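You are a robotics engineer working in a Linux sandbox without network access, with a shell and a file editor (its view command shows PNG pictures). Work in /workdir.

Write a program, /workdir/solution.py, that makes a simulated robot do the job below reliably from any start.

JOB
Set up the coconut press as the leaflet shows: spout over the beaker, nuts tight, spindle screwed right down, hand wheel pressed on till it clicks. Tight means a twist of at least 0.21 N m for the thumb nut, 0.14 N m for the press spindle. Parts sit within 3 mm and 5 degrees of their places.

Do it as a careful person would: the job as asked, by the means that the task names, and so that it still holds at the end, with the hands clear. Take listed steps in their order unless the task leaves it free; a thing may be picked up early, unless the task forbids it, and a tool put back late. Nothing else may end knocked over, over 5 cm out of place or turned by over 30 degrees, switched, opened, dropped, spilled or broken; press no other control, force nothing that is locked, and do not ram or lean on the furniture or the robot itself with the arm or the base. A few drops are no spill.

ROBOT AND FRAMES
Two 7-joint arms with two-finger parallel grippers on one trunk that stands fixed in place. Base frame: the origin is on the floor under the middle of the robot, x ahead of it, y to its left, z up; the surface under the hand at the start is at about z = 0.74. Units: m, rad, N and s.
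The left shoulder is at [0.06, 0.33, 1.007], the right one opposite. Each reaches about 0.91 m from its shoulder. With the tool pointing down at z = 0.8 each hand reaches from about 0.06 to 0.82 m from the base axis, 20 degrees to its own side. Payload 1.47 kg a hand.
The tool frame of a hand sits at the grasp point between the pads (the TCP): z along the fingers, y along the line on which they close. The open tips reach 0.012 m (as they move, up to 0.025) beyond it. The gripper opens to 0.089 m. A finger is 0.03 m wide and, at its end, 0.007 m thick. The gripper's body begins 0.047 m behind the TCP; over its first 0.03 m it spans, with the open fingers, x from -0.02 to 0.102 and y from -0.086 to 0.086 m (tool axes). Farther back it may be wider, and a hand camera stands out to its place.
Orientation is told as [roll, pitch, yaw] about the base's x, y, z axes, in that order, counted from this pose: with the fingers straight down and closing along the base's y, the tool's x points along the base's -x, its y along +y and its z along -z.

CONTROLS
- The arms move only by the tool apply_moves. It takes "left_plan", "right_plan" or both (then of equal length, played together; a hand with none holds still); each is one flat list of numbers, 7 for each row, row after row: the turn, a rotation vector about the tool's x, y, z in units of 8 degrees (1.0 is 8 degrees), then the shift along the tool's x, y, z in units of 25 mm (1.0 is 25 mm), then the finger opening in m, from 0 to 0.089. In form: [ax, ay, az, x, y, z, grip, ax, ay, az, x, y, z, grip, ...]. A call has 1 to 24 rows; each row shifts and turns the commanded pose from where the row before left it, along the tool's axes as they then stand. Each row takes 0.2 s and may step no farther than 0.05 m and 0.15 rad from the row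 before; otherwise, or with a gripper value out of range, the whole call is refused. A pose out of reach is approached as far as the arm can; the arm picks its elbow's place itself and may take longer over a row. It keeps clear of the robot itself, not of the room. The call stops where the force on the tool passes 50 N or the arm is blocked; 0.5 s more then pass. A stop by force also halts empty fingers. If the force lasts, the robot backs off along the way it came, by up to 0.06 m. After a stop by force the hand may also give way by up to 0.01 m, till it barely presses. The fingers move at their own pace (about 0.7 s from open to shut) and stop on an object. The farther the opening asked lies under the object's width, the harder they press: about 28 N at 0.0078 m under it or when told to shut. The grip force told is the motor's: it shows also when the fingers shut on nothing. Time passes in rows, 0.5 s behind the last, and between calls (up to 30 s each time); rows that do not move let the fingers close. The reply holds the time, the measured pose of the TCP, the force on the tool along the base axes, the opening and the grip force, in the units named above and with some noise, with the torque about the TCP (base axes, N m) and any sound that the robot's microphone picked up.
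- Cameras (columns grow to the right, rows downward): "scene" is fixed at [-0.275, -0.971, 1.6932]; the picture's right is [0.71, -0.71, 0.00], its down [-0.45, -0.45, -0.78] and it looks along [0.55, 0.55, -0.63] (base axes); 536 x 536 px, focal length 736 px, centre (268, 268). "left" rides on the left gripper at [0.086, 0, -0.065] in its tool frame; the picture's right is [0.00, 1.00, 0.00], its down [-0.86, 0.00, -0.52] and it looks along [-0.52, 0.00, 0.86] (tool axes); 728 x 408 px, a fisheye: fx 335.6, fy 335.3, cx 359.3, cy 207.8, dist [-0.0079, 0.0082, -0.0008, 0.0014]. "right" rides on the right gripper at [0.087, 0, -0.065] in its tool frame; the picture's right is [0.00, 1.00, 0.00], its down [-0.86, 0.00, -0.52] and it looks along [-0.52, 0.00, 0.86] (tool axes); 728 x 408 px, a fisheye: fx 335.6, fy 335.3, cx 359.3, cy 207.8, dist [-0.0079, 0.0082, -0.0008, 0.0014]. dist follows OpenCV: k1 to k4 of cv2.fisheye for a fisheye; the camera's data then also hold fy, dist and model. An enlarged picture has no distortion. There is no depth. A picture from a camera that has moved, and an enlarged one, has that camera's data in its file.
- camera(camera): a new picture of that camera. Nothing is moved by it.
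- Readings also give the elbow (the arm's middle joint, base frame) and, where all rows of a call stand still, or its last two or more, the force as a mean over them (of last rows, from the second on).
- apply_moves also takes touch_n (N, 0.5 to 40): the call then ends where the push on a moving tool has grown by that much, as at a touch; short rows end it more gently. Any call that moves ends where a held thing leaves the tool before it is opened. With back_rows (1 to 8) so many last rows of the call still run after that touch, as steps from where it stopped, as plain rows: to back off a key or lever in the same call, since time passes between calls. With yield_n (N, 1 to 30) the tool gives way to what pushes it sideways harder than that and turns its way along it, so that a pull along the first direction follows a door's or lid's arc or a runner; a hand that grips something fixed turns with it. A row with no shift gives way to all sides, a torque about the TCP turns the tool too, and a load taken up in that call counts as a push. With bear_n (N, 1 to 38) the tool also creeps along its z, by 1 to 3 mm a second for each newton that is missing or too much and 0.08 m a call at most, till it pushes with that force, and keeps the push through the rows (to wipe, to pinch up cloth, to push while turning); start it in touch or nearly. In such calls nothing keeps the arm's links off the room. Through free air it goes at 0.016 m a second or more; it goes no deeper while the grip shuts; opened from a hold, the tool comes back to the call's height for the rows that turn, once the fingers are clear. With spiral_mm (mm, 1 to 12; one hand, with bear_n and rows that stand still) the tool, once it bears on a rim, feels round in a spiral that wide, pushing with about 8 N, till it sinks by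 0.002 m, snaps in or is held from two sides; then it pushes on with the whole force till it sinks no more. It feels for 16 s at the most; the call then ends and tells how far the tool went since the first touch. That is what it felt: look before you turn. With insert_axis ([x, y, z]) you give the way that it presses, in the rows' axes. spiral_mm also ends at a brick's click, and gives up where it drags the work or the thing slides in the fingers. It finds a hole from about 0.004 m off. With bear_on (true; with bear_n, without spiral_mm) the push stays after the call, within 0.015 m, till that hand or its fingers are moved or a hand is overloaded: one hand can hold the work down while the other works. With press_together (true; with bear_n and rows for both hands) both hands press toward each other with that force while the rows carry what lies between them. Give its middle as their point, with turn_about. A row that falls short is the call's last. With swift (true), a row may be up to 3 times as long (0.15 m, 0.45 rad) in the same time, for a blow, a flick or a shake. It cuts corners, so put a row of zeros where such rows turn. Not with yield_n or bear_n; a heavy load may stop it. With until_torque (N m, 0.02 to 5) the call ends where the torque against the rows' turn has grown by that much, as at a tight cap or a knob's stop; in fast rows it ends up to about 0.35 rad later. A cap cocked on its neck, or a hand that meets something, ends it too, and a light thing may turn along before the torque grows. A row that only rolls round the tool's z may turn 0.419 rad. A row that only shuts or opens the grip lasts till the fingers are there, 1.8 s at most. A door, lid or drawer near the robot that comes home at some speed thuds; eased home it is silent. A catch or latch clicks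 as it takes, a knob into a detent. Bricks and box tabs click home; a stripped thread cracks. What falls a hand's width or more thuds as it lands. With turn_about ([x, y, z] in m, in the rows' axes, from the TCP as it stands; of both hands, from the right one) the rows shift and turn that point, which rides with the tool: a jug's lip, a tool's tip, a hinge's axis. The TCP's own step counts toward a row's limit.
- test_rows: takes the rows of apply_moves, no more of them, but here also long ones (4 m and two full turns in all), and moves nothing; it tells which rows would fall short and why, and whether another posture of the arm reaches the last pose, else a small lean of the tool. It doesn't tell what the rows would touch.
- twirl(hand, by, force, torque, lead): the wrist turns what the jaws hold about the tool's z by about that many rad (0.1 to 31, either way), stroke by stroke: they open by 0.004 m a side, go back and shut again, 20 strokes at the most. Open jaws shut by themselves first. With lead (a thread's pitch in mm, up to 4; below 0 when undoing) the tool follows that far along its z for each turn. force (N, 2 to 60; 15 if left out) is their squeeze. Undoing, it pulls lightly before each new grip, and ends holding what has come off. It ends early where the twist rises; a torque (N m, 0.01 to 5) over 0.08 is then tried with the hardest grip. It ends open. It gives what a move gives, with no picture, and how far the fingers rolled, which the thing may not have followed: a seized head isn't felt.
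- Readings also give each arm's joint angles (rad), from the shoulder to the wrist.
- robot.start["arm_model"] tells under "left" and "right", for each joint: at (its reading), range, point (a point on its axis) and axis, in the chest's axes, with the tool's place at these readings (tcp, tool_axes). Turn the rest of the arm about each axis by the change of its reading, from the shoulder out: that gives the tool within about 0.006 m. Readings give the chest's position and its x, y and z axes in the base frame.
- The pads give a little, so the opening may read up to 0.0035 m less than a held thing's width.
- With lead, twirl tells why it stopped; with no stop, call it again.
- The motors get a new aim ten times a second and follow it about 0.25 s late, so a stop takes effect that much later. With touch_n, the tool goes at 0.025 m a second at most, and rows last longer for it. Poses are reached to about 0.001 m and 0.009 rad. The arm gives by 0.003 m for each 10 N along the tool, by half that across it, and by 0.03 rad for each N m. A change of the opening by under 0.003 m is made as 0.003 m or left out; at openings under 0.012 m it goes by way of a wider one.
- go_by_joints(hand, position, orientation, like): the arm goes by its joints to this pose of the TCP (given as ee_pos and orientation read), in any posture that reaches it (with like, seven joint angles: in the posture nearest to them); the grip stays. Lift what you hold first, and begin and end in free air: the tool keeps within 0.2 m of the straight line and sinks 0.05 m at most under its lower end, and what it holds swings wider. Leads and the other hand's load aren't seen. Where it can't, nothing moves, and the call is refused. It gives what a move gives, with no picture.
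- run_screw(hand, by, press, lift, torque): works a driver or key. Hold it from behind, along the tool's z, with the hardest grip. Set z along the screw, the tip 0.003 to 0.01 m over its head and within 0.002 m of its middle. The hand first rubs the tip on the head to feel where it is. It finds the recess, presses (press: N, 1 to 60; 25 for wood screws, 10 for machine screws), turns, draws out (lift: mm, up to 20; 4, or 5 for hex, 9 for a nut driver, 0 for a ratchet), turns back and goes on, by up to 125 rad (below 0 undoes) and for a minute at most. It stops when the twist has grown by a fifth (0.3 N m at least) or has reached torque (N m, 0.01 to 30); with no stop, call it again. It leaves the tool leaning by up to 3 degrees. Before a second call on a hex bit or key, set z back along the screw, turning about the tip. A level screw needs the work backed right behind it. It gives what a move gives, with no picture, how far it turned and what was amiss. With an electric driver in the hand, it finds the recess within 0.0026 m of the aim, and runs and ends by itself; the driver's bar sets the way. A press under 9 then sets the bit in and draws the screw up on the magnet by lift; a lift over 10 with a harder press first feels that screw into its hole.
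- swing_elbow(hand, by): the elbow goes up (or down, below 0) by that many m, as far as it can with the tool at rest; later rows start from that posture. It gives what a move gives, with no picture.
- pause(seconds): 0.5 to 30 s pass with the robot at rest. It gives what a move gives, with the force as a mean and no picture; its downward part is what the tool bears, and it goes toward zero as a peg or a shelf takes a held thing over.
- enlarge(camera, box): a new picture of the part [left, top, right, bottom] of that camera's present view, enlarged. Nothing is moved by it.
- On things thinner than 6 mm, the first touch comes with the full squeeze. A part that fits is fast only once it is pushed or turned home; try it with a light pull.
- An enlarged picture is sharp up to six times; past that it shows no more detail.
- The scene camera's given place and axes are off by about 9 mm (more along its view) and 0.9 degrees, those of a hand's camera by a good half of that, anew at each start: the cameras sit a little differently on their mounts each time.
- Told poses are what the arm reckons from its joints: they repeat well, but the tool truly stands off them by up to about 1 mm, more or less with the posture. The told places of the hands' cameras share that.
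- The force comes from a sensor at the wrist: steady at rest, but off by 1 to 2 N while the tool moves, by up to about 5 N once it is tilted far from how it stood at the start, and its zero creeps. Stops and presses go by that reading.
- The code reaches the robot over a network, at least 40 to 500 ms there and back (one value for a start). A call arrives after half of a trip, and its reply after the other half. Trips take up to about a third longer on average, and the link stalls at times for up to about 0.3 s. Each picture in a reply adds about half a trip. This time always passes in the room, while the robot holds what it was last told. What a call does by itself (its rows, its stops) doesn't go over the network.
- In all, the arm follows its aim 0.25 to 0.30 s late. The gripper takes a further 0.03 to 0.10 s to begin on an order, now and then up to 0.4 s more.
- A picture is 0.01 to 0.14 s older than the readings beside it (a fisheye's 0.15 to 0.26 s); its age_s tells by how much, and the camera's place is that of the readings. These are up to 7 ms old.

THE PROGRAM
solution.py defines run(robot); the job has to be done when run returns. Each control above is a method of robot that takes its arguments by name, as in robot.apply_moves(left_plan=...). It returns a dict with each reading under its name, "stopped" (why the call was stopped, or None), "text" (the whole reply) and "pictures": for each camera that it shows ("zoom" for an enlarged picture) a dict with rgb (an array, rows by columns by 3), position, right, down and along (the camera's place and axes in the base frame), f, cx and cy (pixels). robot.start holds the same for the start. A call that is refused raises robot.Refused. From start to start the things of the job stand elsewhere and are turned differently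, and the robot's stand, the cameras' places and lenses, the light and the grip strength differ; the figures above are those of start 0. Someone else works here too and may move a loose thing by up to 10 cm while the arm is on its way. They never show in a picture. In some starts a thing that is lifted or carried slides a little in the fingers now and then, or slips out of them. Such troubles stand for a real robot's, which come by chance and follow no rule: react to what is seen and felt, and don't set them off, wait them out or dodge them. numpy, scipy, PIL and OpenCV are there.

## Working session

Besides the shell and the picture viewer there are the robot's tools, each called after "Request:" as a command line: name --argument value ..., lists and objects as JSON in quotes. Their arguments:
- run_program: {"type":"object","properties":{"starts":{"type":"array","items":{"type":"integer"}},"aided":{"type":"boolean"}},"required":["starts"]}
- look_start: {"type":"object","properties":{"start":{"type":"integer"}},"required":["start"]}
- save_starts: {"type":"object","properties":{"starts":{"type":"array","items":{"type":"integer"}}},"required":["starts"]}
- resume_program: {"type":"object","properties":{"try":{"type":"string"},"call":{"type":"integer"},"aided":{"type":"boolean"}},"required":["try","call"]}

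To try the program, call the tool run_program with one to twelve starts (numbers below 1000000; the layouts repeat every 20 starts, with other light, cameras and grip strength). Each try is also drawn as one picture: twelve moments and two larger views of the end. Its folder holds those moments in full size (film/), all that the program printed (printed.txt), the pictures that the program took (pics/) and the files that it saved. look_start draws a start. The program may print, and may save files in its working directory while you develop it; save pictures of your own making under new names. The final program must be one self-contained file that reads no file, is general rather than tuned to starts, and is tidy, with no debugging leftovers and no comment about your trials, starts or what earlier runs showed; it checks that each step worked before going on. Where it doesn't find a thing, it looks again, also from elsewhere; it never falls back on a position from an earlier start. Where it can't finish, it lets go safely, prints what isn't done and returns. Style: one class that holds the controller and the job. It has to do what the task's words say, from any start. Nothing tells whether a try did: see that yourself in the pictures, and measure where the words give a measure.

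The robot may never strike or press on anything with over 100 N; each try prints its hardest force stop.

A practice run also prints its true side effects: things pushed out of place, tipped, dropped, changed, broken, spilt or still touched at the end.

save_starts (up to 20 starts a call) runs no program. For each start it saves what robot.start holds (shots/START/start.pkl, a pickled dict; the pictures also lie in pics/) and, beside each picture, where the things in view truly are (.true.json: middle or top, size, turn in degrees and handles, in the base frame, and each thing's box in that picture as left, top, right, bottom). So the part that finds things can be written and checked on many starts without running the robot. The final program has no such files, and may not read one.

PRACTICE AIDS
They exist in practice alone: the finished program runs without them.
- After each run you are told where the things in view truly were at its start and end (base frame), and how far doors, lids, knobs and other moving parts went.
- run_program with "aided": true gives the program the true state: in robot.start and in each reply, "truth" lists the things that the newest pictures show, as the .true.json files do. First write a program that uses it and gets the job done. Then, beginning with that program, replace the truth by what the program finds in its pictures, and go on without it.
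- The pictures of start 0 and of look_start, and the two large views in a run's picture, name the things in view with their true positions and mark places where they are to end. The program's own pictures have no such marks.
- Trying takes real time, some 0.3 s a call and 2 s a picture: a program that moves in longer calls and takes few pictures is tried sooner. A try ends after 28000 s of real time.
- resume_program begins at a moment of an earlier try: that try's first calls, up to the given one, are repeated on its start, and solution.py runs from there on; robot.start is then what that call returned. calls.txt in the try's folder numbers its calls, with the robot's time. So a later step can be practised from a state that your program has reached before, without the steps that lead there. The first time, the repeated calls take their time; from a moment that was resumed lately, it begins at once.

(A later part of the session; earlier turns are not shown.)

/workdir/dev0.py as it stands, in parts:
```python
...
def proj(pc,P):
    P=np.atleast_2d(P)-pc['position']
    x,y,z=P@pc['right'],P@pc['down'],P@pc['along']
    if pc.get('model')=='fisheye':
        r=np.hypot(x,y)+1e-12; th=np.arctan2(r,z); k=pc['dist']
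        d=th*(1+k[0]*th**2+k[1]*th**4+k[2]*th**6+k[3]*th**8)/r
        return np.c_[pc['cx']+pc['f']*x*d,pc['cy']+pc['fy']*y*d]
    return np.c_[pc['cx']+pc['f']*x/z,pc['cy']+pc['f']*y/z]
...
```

View /workdir/m.png

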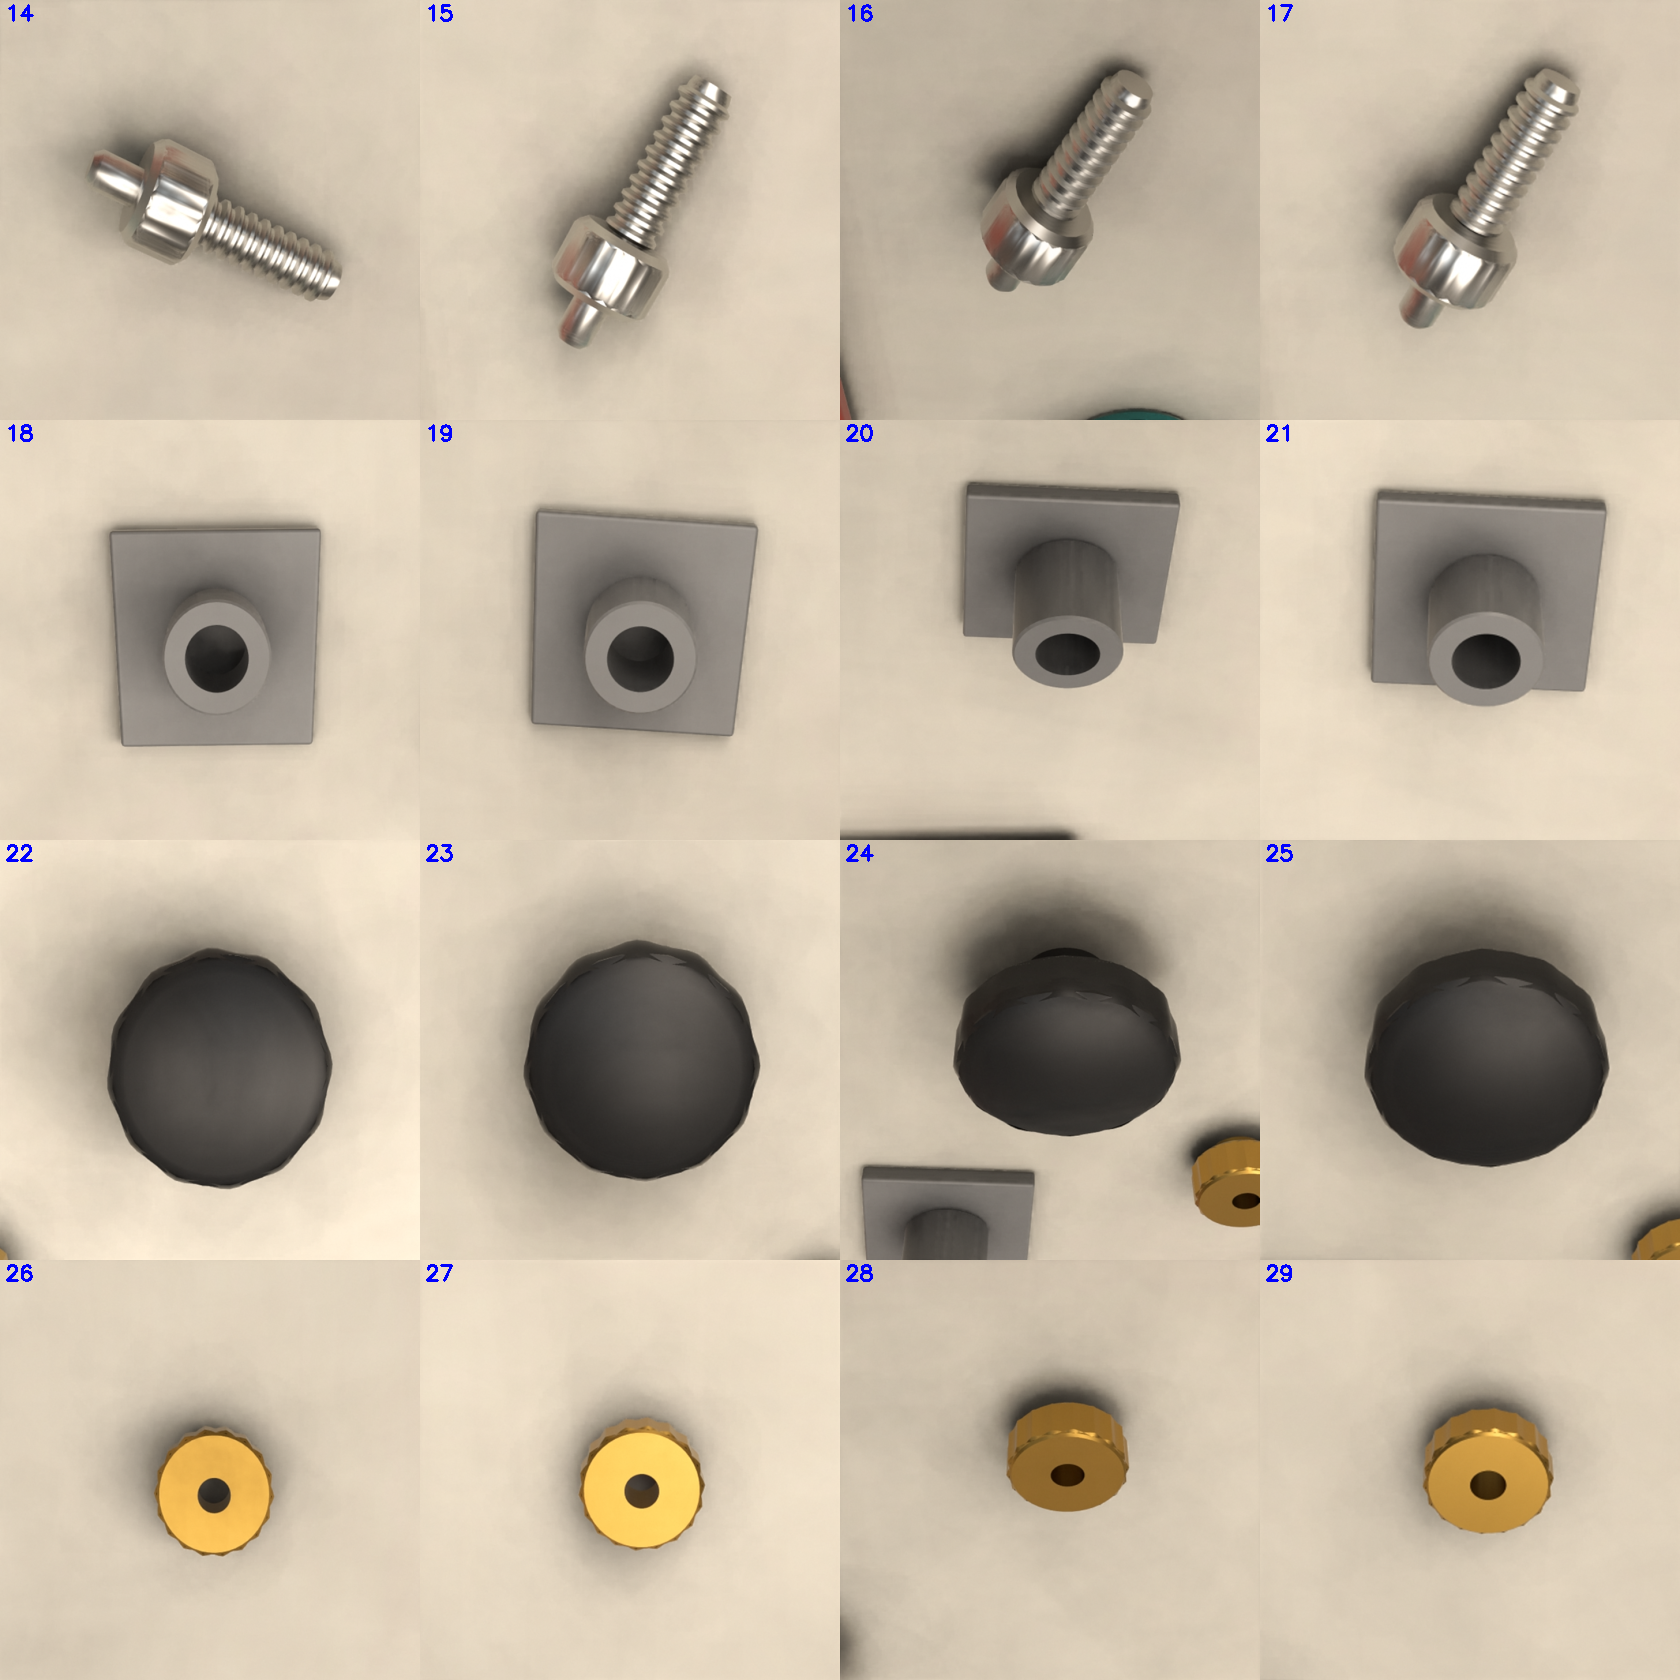

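View /workdir/m2.png

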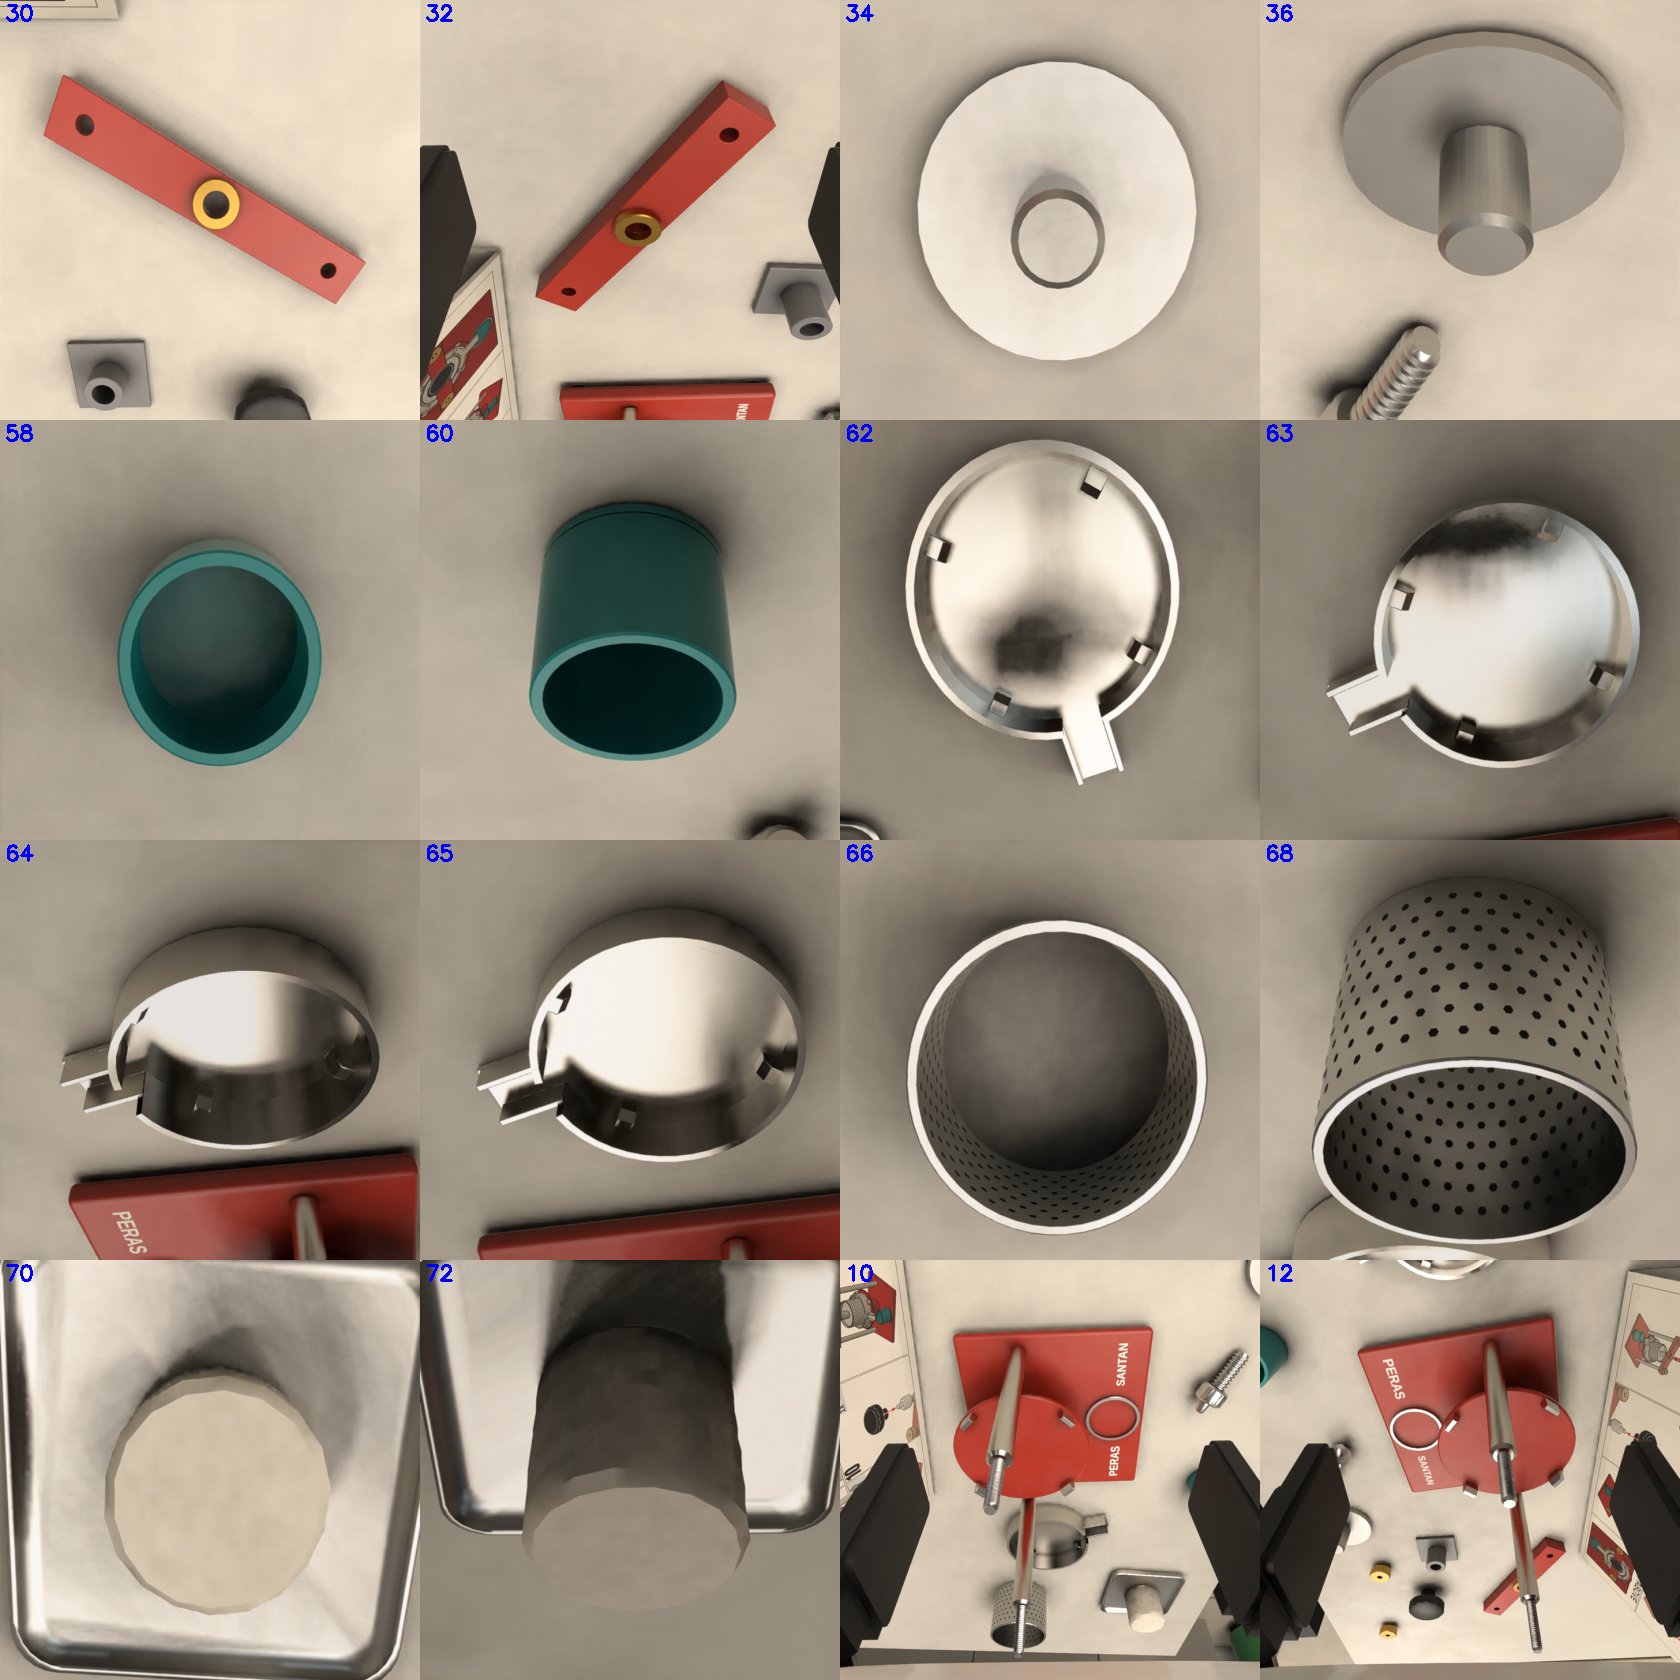

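```bash
mkdir -p /workdir/src; cd /workdir; cat > src/a_geom.py <<'E'
"""Sets up the coconut press: beaker, pan, basket, cake, plate, bar, nuts, spindle, wheel.

Every part is described by a few tubes and boxes. The same description is used to find the part
in the hand cameras (by its edges), to measure it in the fingers, and to keep the hands off it.
Poses are 4 x 4 matrices in metres; the shapes are written down in millimetres.
"""
import itertools
from types import SimpleNamespace

import cv2
import numpy as np
from scipy import ndimage
from scipy.spatial.transform import Rotation

MM = 0.001
DEG = np.pi / 180
TABLE_Z = 0.74


# ---------------------------------------------------------------------------------- poses

def shift(x=0.0, y=0.0, z=0.0):
    pose = np.eye(4)
    pose[:3, 3] = x, y, z
    return pose


def turn(x=0.0, y=0.0, z=0.0):
    pose = np.eye(4)
    pose[:3, :3] = cv2.Rodrigues(np.array([x, y, z], float))[0]
    return pose


def nudge(step):
    """The pose that a step (three shifts, three turns) stands for."""
    return shift(*step[:3]) @ turn(*step[3:])


def inverse(pose):
    return np.linalg.inv(pose)


def apply(pose, points):
    return np.asarray(points) @ pose[:3, :3].T + pose[:3, 3]


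def rotation_vector(pose):
    return Rotation.from_matrix(pose[:3, :3]).as_rotvec()


def heading(pose):
    return np.arctan2(pose[1, 0], pose[0, 0])


def lean(pose):
    """The angle between a pose's z axis and the plumb line."""
    return np.arccos(min(1.0, abs(pose[2, 2])))


def wrap(angle):
    return (angle + np.pi) % (2 * np.pi) - np.pi


def apart(a, b):
    """The level distance between two poses."""
    return np.linalg.norm(a[:2, 3] - b[:2, 3])


def standing(x, y, z=TABLE_Z, yaw=0.0):
    return shift(x, y, z) @ turn(z=yaw)


def pointing_down(x, y, z, yaw):
    """A tool pose with the fingers down and the camera on the side that yaw points to."""
    return standing(x, y, z, yaw) @ turn(x=np.pi)


def raised(pose, by):
    return shift(z=by) @ pose


def at_height(pose, z):
    return raised(pose, z - pose[2, 3])


# --------------------------------------------------------------------------------- solids

def tube(radius, low, high, bore=0.0, bevel=0.0, x=0.0, y=0.0, drawn=True):
    return SimpleNamespace(round=True, frame=shift(x * MM, y * MM, (low + high) / 2 * MM),
                           half=np.array([radius, radius, (high - low) / 2]) * MM,
                           bore=bore * MM, bevel=bevel * MM, drawn=drawn)


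def box(xs, ys, zs, yaw=0.0, drawn=True):
    spans = np.array([xs, ys, zs], float) * MM
    return SimpleNamespace(round=False, frame=turn(z=yaw * DEG) @ shift(*spans.mean(1)),
                           half=np.abs(spans[:, 1] - spans[:, 0]) / 2, drawn=drawn)


def placed(shape, pose):
    return [SimpleNamespace(**{**vars(solid), "frame": pose @ solid.frame}) for solid in shape]


def distance_to(shape, points):
    """How far each point is from the nearest solid; below zero inside one."""
    nearest = np.full(len(points), np.inf)
    for solid in shape:
        local = (points - solid.frame[:3, 3]) @ solid.frame[:3, :3]
        if solid.round:
            radius = np.hypot(local[:, 0], local[:, 1])
            across = radius - solid.half[0]
            if solid.bore:
                across = np.maximum(across, solid.bore - radius)
            beyond = np.c_[across, np.abs(local[:, 2]) - solid.half[2]]
        else:
            beyond = np.abs(local) - solid.half
        outside = np.linalg.norm(np.maximum(beyond, 0), axis=1)
        nearest = np.minimum(nearest, outside + np.minimum(beyond.max(1), 0))
    return nearest


def hidden_by(shape, points, eye):
    """Which points have a solid between them and the eye."""
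    hidden = np.zeros(len(points), bool)
    for solid in shape:
        start = (points - solid.frame[:3, 3]) @ solid.frame[:3, :3]
        ray = (eye - points) @ solid.frame[:3, :3] + 1e-9

        def through_cylinder(radius):
            a, b = (ray[:, :2] ** 2).sum(1), (ray[:, :2] * start[:, :2]).sum(1)
            root = np.sqrt(np.maximum(b * b - a * ((start[:, :2] ** 2).sum(1) - radius ** 2), 0))
            return (-b - root) / a, (-b + root) / a

        half = solid.half - [0, 0, solid.bevel] if solid.round else solid.half
        ends = np.stack([(-half - start) / ray, (half - start) / ray])
        enter, leave = np.maximum(ends.min(0).max(1), 0), np.minimum(ends.max(0).min(1), 1)
        hollow = 0
        if solid.round:
            near, far = through_cylinder(half[0])
            enter, leave = np.maximum(enter, near), np.minimum(leave, far)
            near, far = through_cylinder(solid.bore)
            hollow = np.maximum(np.minimum(leave, far) - np.maximum(enter, near), 0)
        hidden |= (leave - enter - hollow) * np.linalg.norm(ray, axis=1) > 0.3 * MM
    return hidden


def outline(shape, eye, spacing):
    """Points and directions along the edges and silhouettes of solids, as seen from the eye."""
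    points, tangents = [np.zeros((0, 3))], [np.zeros((0, 3))]

    def line(frame, a, b):
        length = np.linalg.norm(b - a)
        count = int(length / spacing + 0.3)
        if count:
            points.append(apply(frame, a + np.outer((np.arange(count) + 0.5) / count, b - a)))
            tangents.append(np.tile(frame[:3, :3] @ (b - a) / length, (count, 1)))

    def circle(frame, radius, z):
        angle = np.linspace(0, 2 * np.pi, max(12, int(2 * np.pi * radius / spacing)), False)
        cos, sin = np.cos(angle), np.sin(angle)
        points.append(apply(frame, np.c_[radius * cos, radius * sin, np.full_like(cos, z)]))
        tangents.append(np.c_[-sin, cos, 0 * cos] @ frame[:3, :3].T)

    for solid in shape:
        if solid.round:
            radius, _, top = solid.half
            for side in (-1, 1):
                circle(solid.frame, radius, side * (top - solid.bevel))
                if solid.bevel:
                    circle(solid.frame, radius - solid.bevel, side * top)
                if solid.bore:
                    circle(solid.frame, solid.bore, side * top)
            x, y, _ = apply(inverse(solid.frame), eye)
            if np.hypot(x, y) > radius:
                for side in (-1, 1):
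                    angle = np.arctan2(y, x) + side * np.arccos(radius / np.hypot(x, y))
                    end = np.array([radius * np.cos(angle), radius * np.sin(angle),
                                    top - solid.bevel])
                    line(solid.frame, end * [1, 1, -1], end)
        else:
            for axis, a, b in itertools.product(range(3), (-1, 1), (-1, 1)):
                line(solid.frame, np.roll([-1, a, b], axis) * solid.half,
                     np.roll([1, a, b], axis) * solid.half)
    return np.vstack(points), np.vstack(tangents)

E
cat > src/c_vision.py <<'E'

# ------------------------------------------------------------------------------- pictures

def camera_pose(picture):
    pose = shift(*picture["position"])
    axes = np.column_stack([picture["right"], picture["down"], picture["along"]])
    pose[:3, :3] = Rotation.from_matrix(axes).as_matrix()
    return pose


def make_view(picture, pose, blockers=()):
    """A picture with its lens, its camera's pose and the solids known to be in front of it."""
    fisheye = picture.get("model") == "fisheye"
    return SimpleNamespace(
        rgb=np.asarray(picture["rgb"]), pose=pose, blockers=list(blockers), edges=None,
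        focal=np.array([picture["f"], picture.get("fy", picture["f"])]),
        centre=np.array([picture["cx"], picture["cy"]]) - 0.5,
        distortion=np.asarray(picture["dist"]) if fisheye else None)


def project(view, points):
    local = (np.asarray(points) - view.pose[:3, 3]) @ view.pose[:3, :3]
    if view.distortion is None:
        flat = local[..., :2] / np.maximum(local[..., 2:], 1e-4)
    else:
        radius = np.linalg.norm(local[..., :2], axis=-1, keepdims=True) + 1e-12
        angle = np.arctan2(radius, local[..., 2:])
        bent = angle * np.polyval([*view.distortion[::-1], 1], angle ** 2)
        flat = local[..., :2] / radius * bent
    return flat * view.focal + view.centre


def in_picture(view, pixels, margin=3):
    size = np.array(view.rgb.shape[1::-1])
    return ((pixels >= margin) & (pixels <= size - 1 - margin)).all(-1)


def sample(image, pixels):
    grid = np.asarray(pixels, np.float32).reshape(len(pixels), -1, 2)
    values = cv2.remap(image, grid, None, cv2.INTER_LINEAR, borderMode=cv2.BORDER_REPLICATE)
    return values.reshape(*np.shape(pixels)[:-1], *image.shape[2:])


def edges_of(view):
    """The picture's gradients and, for each pixel, the nearest edge's distance and direction."""
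    if view.edges is None:
        smooth = cv2.GaussianBlur(view.rgb.astype(np.float32), (0, 0), 1.0)
        smooth = 100 * np.log(smooth + 40)
        gx, gy = (cv2.Sobel(smooth, cv2.CV_32F, *order, scale=1 / 8) for order in ((1, 0), (0, 1)))
        size = np.hypot(gx, gy).max(2)
        floor = max(0.55, 2.2 * np.percentile(size[size > 1e-3], 35))
        thin = cv2.Canny(np.int16(gx * 100), np.int16(gy * 100), 100 * floor, 190 * floor,
                         L2gradient=True)
        direction = ((gx + 1j * gy) ** 2).sum(2)
        direction /= np.abs(direction) + 1e-9
        gap, nearest = ndimage.distance_transform_edt(thin == 0, return_indices=True)
        view.edges = SimpleNamespace(gx=gx, gy=gy, floor=floor, gap=gap.astype(np.float32),
                                     direction=direction[tuple(nearest)])
    return view.edges


def visible_outline(view, shape, pose, spacing):
    """The points and directions of a part's outline that the view shows, in the part's frame."""
    eye = view.pose[:3, 3]
    own_eye = apply(inverse(pose), eye)
    points, tangents = outline([solid for solid in shape if solid.drawn], own_eye, spacing)
    world = apply(pose, points)
    keep = in_picture(view, project(view, world)) & ~hidden_by(shape, points, own_eye)
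    keep[keep] = ~hidden_by(view.blockers, world[keep], eye)
    return points[keep], tangents[keep]


def project_outline(view, poses, points, tangents):
    """Pixels and unit normals (as complex numbers) of an outline, for one pose or many."""
    axes, origin = np.swapaxes(poses[..., :3, :3], -1, -2), poses[..., None, :3, 3]
    pixels = project(view, points @ axes + origin)
    along = project(view, (points + 0.1 * MM * tangents) @ axes + origin) - pixels
    normals = along[..., 1] - 1j * along[..., 0]
    return pixels, normals / (np.abs(normals) + 1e-12)


def pixel_size(view, pose):
    """The length that a pixel spans at a pose."""
    local = apply(inverse(view.pose), pose[:3, 3])
    depth = local[2] if view.distortion is None else np.linalg.norm(local)
    return max(depth, 0.02) / view.focal[0]


def match(view, shape, poses, tolerance, spacing=2.5 * MM):
    """For each of some neighbouring poses, the share of the outline that lies on edges."""
    poses = np.asarray(poses)
    middle = poses[len(poses) // 2]
    points, tangents = visible_outline(view, shape, middle, spacing)
    if len(points) < 10:
        return np.zeros(len(poses))
    edges, width = edges_of(view), max(1.0, tolerance / pixel_size(view, middle))
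    scores = []
    for chunk in np.array_split(poses, 1 + len(poses) * len(points) // 200000):
        pixels, normals = project_outline(view, chunk, points, tangents)
        inside = in_picture(view, pixels)
        column, row = np.moveaxis(np.rint(pixels * inside[..., None]).astype(int), -1, 0)
        aligned = (edges.direction[row, column] * np.conj(normals) ** 2).real
        near = np.exp(-0.5 * (edges.gap[row, column] / width) ** 2)
        scores.append((aligned ** 3 * near * inside).mean(1))
    return np.concatenate(scores)


def edge_offsets(view, pixels, normals, reach):
    """How far along its normal each pixel is from the likeliest edge; NaN where none is."""
    edges = edges_of(view)
    steps = np.arange(-np.ceil(reach) - 1, np.ceil(reach) + 1.1, 0.5)
    unit = np.c_[normals.real, normals.imag]
    probes = pixels[:, None] + steps[:, None] * unit[:, None]
    gx, gy = sample(edges.gx, probes), sample(edges.gy, probes)
    nx, ny = unit.T[:, :, None, None]
    across = ndimage.gaussian_filter1d(np.linalg.norm(gx * nx + gy * ny, axis=2), 1.0, axis=1)
    along = np.linalg.norm(gx * ny - gy * nx, axis=2)[:, 1:-1]
    before, here, after = across[:, :-2], across[:, 1:-1], across[:, 2:]
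    peaks = (here > before) & (here >= after) & (here > 1.5 * edges.floor) & (here > 1.5 * along)
    merit = peaks * here ** 0.3 * np.exp(-(steps[1:-1] / reach) ** 2)
    best = np.arange(len(pixels)), merit.argmax(1)
    bend = np.minimum((before - 2 * here + after)[best], -1e-9)
    offsets = steps[1:-1][best[1]] + 0.25 * (before - after)[best] / bend
    return np.where(merit[best] > 0, offsets, np.nan)


def align(views, shape, poses_for, spread, reaches, spacing=1.5 * MM):
    """The parameters that lay a shape's outline on the edges of all views.

    poses_for turns parameters into the shape's pose in each view; spread says how far each
    parameter may be expected to lie from zero; reaches are the search widths, round by round.
    """
    spread = np.asarray(spread, float)
    values = np.zeros(len(spread))
    for reach in reaches:
        poses = poses_for(values * spread)
        varied = [poses_for((values + 0.01 * step) * spread) for step in np.eye(len(spread))]
        slopes, misses, widths = [], [], []
        for index, (view, pose) in enumerate(zip(views, poses)):
            points, tangents = visible_outline(view, shape, pose, spacing)
            if len(points) == 0:
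                continue
            pixels, normals = project_outline(view, pose, points, tangents)
            width = max(1.5, reach / pixel_size(view, pose))
            offsets = edge_offsets(view, pixels, normals, width)
            found = np.isfinite(offsets)
            moved = np.array([project(view, apply(other[index], points)) for other in varied])
            slope = ((moved - pixels) * np.c_[normals.real, normals.imag]).sum(2).T / 0.01
            slopes.append(slope[found])
            misses.append(offsets[found])
            widths.append(np.full(found.sum(), width))
        if not slopes:
            break
        slope, miss, width = np.vstack(slopes), np.concatenate(misses), np.concatenate(widths)
        change = np.zeros(len(spread))
        for _ in range(6):
            weight = 1 / (width ** 2 + (3 * (miss - slope @ change)) ** 2)
            change = np.linalg.solve(slope.T * weight @ slope + np.eye(len(spread)),
                                     slope.T * weight @ miss - values)
        values += change
    return values * spread

E
cat > lib.py <<'E'
import glob,pickle
for _f in sorted(glob.glob('/workdir/src/*.py')): exec(compile(open(_f).read(),_f,'exec'))
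np.set_printoptions(precision=4,suppress=True,linewidth=160)
def overlay(view,items,size=None,spacing=1.5*MM):
    im=view.rgb.copy()
    for shape,pose in items:
        p,t=visible_outline(view,shape,pose,spacing)
        for u,v in project(view,apply(pose,p)): cv2.circle(im,(int(u*16),int(v*16)),20,(0,255,0),-1,cv2.LINE_AA,4)
    return im if size is None else cv2.resize(im,(size,size*im.shape[0]//im.shape[1]),interpolation=cv2.INTER_AREA)
def sheet(ims,n,name='/workdir/m.png'):
    h=max(i.shape[0] for i in ims); w=max(i.shape[1] for i in ims)
    ims=[np.pad(i,((0,h-i.shape[0]),(0,w-i.shape[1]),(0,0))) for i in ims]
    while len(ims)%n: ims.append(ims[0]*0)
    cv2.imwrite(name,np.vstack([np.hstack(ims[i:i+n]) for i in range(0,len(ims),n)])[:,:,::-1])
E
cat > sift.py <<'E'
from lib import *
from scipy.optimize import least_squares
L=pickle.load(open('runs/005_start1/log.pkl','rb'))
out={}
for h in('right','left'):
    V=[make_view(l['pic'],camera_pose(l['pic'])) for l in L if l['cam']==h and 'base' in l['tag']]
    S=cv2.SIFT_create(); K=[S.detectAndCompute(cv2.cvtColor(v.rgb,cv2.COLOR_RGB2GRAY),None) for v in V]
    M=[]
    for i in range(len(V)):
        for j in range(i):
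            m=[a for a,b in cv2.BFMatcher().knnMatch(K[i][1],K[j][1],k=2) if a.distance<0.7*b.distance]
            if not m: continue
            a=np.array([K[i][0][x.queryIdx].pt for x in m])-.25;b=np.array([K[j][0][x.trainIdx].pt for x in m])-.25
            ray=lambda v,p:(lambda r:r/np.linalg.norm(r,axis=1)[:,None])(np.c_[(p-v.centre)/v.focal,np.ones(len(p))])
            M.append((i,j,ray(V[i],a),ray(V[j],b)))
    def res(x):
        X=nudge(x);o=[]
        for i,j,a,b in M:
            A=V[i].pose@X;B=V[j].pose@X
            n=np.cross(a@A[:3,:3].T,b@B[:3,:3].T); n/=np.linalg.norm(n,axis=1)[:,None]
            o.append(n@(A[:3,3]-B[:3,3])*1000)
        return np.concatenate(o)
    x=np.zeros(6)
    for fs in(5,1,.3): x=least_squares(res,x,loss='cauchy',f_scale=fs,x_scale=0.001).x
    r=res(x);print(h,x*1000,len(r),np.median(abs(r)),(abs(r)<.5).mean());out[h]=x
pickle.dump(out,open('mount.pkl','wb'))
E
python3 sift.py
```

```text
right [ -2.2923  21.3205 -31.5977   3.6813  -0.4086   9.7662] 1952 0.3434560412728431 0.5476434426229508
left [-1.071   4.8672  0.8297 12.4986 -2.2661 -5.017 ] 2036 0.3045927983997891 0.5834970530451866
```

```bash
cd /workdir; cat > dims.py <<'E'
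from lib import *
L=pickle.load(open('runs/005_start1/log.pkl','rb'))
mt=pickle.load(open('mount.pkl','rb'))
for h in mt:
    z=np.array([0,-.518,.855]); mt[h][:3]-=z*(z@mt[h][:3])
def V(i): return make_view(L[i]['pic'],camera_pose(L[i]['pic'])@nudge(mt[L[i]['cam']]))
def ortho(v,P,z,half,res=0.3):
    g=np.arange(-half,half,res); X,Y=np.meshgrid(g,-g)
    im=sample(v.rgb,project(v,apply(P,np.dstack([X,Y,0*X+z])*MM)))
    return im
def base(d): return [box((-d['px'],d['px']),(d['py0'],d['py1']),(d['pz0'],d['pz1'])),
  tube(d['tr'],d['tz0'],d['tz1']),tube(d['rr'],d['pz1'],d['rz'],bore=d['rb'],y=d['ry']),
  *[tube(d['postr'],d['pz1'],d['postz'],bevel=d['postb'],x=s*d['postx']) for s in(-1,1)],
  *[tube(d['studr'],d['postz'],d['studz'],bevel=0.8,x=s*d['postx']) for s in(-1,1)],
  *[box((d['l0'],d['l1']),(-d['lw'],d['lw']),(d['tz1'],d['lz']),yaw=45+90*k) for k in range(4)]]
D=dict(px=100,py0=-123,py1=70,pz0=2,pz1=12,tr=63,tz0=52,tz1=58,rr=29,rz=15,rb=26,ry=-90,postr=7,postz=166,postb=1,postx=80,studr=4,studz=196,l0=57,l1=62,lw=6,lz=66)
if __name__=='__main__':
    P=standing(.497,.034,yaw=-84*DEG)@shift(y=0.0265)
    sheet([overlay(V(i),[(base(D),P)]) for i in (0,8,48,54)],2)
E
python3 dims.py
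```

```text
(no output)
```

View /workdir/m.png

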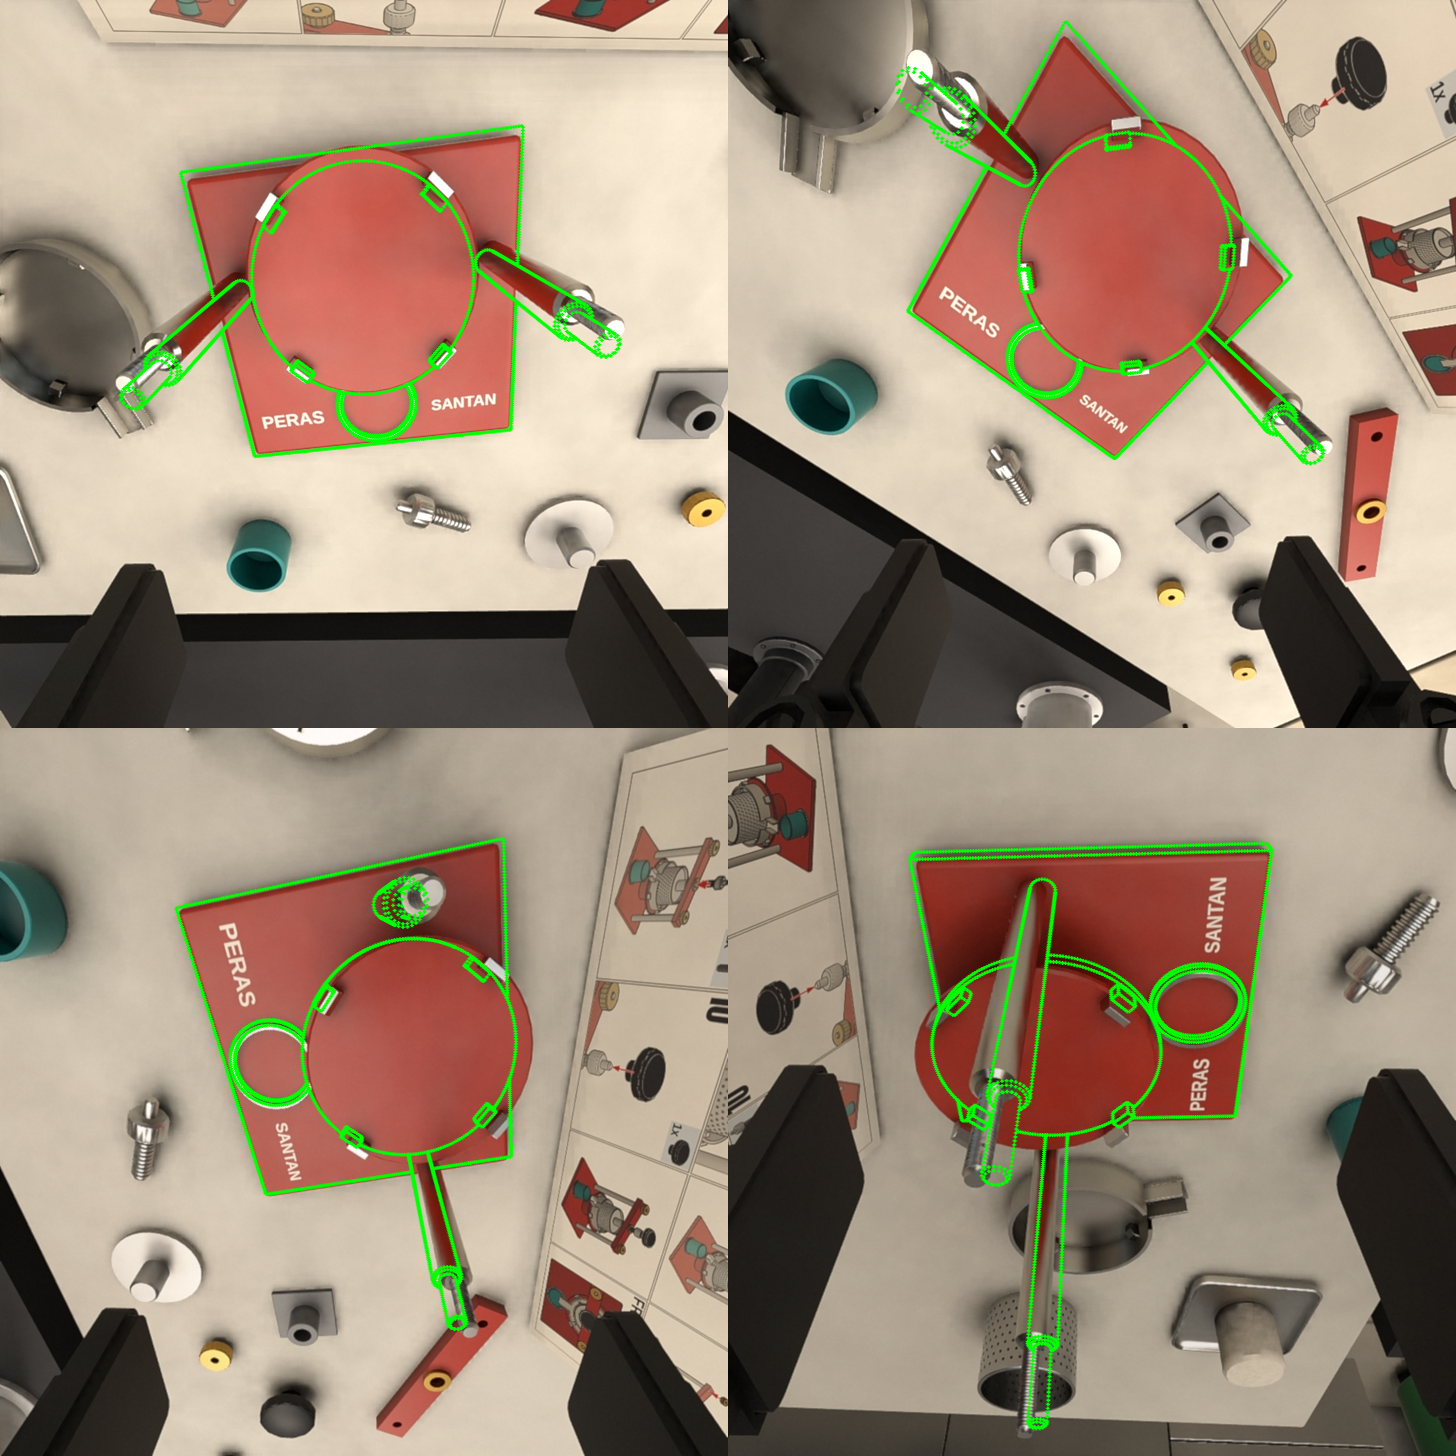

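```bash
cd /workdir; cat > dimfit.py <<'E'
from lib import *
def dimfit(views,fn,D,free,reaches,spacing=1.5*MM,prior=3.0,verbose=True):
    """fn(D,i)->(shape,pose) ; D in mm / mrad"""
    D={k:v+1.234e-3 if k in free else v for k,v in D.items()}
    for reach in reaches:
        J=[];r=[];W=[]
        for i,v in enumerate(views):
            def pts(D):
                sh,P=fn(D,i); e=apply(inverse(P),v.pose[:3,3])
                p,t=outline([s for s in sh if s.drawn],e,spacing); return sh,P,e,p,t
            sh,P,e,p,t=pts(D)
            px,n=project_outline(v,P,p,t)
            k=in_picture(v,px)&~hidden_by(sh,p,e)&~hidden_by(v.blockers,apply(P,p),v.pose[:3,3])
            w=max(1.5,reach/pixel_size(v,P))
            o=np.full(len(p),np.nan); o[k]=edge_offsets(v,px[k],n[k],w); k=np.isfinite(o)
            cols=[]
            for f in free:
                if '@' in f and int(f.split('@')[1])!=i: cols.append(np.zeros(k.sum())); continue
                _,P2,_,p2,_=pts({**D,f:D[f]+1e-5})
                cols.append(((project(v,apply(P2,p2[k]))-px[k])*np.c_[n[k].real,n[k].imag]).sum(1)/1e-5)
            J.append(np.array(cols).T); r.append(o[k]); W.append(np.full(k.sum(),w))
        med=[np.median(abs(x)) for x in r]
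        J=np.vstack(J);r=np.concatenate(r);W=np.concatenate(W);x=np.zeros(len(free))
        for _ in range(6):
            w=1/(W**2+(3*(r-J@x))**2)
            pr=np.array([(1/0.3**2 if '@' in f else 1/prior**2) for f in free]); pv=np.array([D[f] if '@' in f else 0 for f in free])
            x=np.linalg.solve(J.T*w@J+np.diag(pr),J.T*w@r-pr*pv)
        for f,d in zip(free,x): D[f]+=d
    if verbose: print(np.round(med,2)); print({k:round(float(v),2) for k,v in D.items() if '@' not in k})
    return D
E
cat > t.py <<'E'
from dims import *
from dimfit import *
idx=list(range(0,14))+list(range(44,58))
idx=[i for i in idx if L[i]['tag']!='fish']
views=[V(i) for i in idx]
D.update(py0=-129,py1=60,ry=-95,tz1=62,tz0=56,lz=70,tr=64,pz1=14,rz=17,pz0=4,X=0,Y=32.5,A=0)
for h in 'lr':
    for k in range(6): D[h+str(k)]=0
for i in range(len(idx)):
    for k in range(6): D[f'{k}@{i}']=0
def fn(d,i):
    P=standing(.497,.034,yaw=-84*DEG+d['A']*MM)@shift(d['X']*MM,d['Y']*MM)
    h=L[idx[i]]['cam'][0]; C=views[i].pose
    X=nudge([(d[h+str(k)]+d[f'{k}@{i}'])*MM for k in range(6)])
    return base(d),C@inverse(X)@inverse(C)@P
free=[k for k in D if k not in('studz',)]
D=dimfit(views,fn,D,[f for f in free if '@' not in f],np.array([4,4,3,3,2,2,1.5,1,1])*MM)
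D=dimfit(views,fn,D,free,np.array([1,1,.7,.7,.5,.5])*MM)
print(np.array([[D[f'{k}@{i}'] for k in range(6)] for i in range(len(idx))]).round(2))
pickle.dump({h:nudge(mt[h])@nudge([D[h[0]+str(k)]*MM for k in range(6)]) for h in mt},open('mount2.pkl','wb'))
print(fn(D,0)[1])
sheet([overlay(views[i],[fn(D,i)],spacing=3*MM) for i in (5,11)],2)
E
time python3 t.py
```

```text
[0.28 0.62 0.5  0.49 0.26 0.79 0.41 0.25 0.7  0.47 0.69 0.33 0.54 0.35]
{'px': 98.79, 'py0': -126.58, 'py1': 60.8, 'pz0': -1.51, 'pz1': 14.41, 'tr': 63.25, 'tz0': 58.68, 'tz1': 66.06, 'rr': 28.72, 'rz': 19.3, 'rb': 25.18, 'ry': -93.97, 'postr': 7.77, 'postz': 162.02, 'postb': 1.74, 'postx': 81.97, 'studr': 3.83, 'studz': 196.0, 'l0': 0.18, 'l1': -1.46, 'lw': 12.42, 'lz': 65.99, 'X': 0.62, 'Y': 31.35, 'A': -0.42, 'l2': 2.34, 'l3': -0.74, 'l4': -0.71, 'l5': -1.33, 'r0': 0.53, 'r1': 0.72, 'r2': -2.29, 'r3': -1.54, 'r4': -1.01, 'r5': -1.02}
[0.23 0.36 0.3  0.33 0.2  0.41 0.33 0.22 0.4  0.27 0.33 0.21 0.38 0.26]
{'px': 98.95, 'py0': -126.68, 'py1': 60.9, 'pz0': -1.28, 'pz1': 14.03, 'tr': 63.26, 'tz0': 58.45, 'tz1': 65.91, 'rr': 28.71, 'rz': 19.25, 'rb': 25.17, 'ry': -93.92, 'postr': 7.8, 'postz': 161.99, 'postb': 1.76, 'postx': 81.98, 'studr': 3.84, 'studz': 196.0, 'l0': 0.34, 'l1': -1.53, 'lw': 12.28, 'lz': 66.37, 'X': 0.52, 'Y': 31.29, 'A': -0.47, 'l2': 2.42, 'l3': -0.82, 'l4': -1.3, 'l5': -1.46, 'r0': 0.32, 'r1': 1.02, 'r2': -2.29, 'r3': -0.65, 'r4': -0.75, 'r5': -0.91}
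[[ 0.06 -0.14  0.05 -0.03 -0.04 -0.05]
 [-0.26 -0.03  0.15 -0.19  0.1  -0.04]
 [ 0.17  0.18  0.35 -0.11  0.02  0.12]
 [ 0.22 -0.05 -0.32  0.04 -0.07 -0.15]
 [ 0.05  0.1  -0.21  0.14  0.1  -0.01]
 [-0.4  -0.11 -0.07 -0.01 -0.03  0.  ]
 [ 0.16  0.06  0.04  0.16 -0.08  0.12]
 [ 0.03  0.15  0.02 -0.18 -0.01  0.01]
 [ 0.45 -0.    0.15 -0.12  0.37  0.14]
 [-0.03 -0.39  0.18  0.21 -0.17  0.03]
 [-0.34  0.3  -0.12 -0.1  -0.21 -0.15]
 [-0.26  0.   -0.14  0.09 -0.14  0.03]
 [ 0.31 -0.07 -0.08 -0.06  0.29  0.08]
 [-0.08 -0.05 -0.    0.14 -0.14 -0.13]]
[[ 0.1037  0.9946 -0.0007  0.528 ]
 [-0.9946  0.1037  0.0012  0.0367]
 [ 0.0012  0.0005  1.      0.7376]
 [ 0.      0.      0.      1.    ]]
real	0m56.392s
user	0m58.215s
sys	0m0.748s
```

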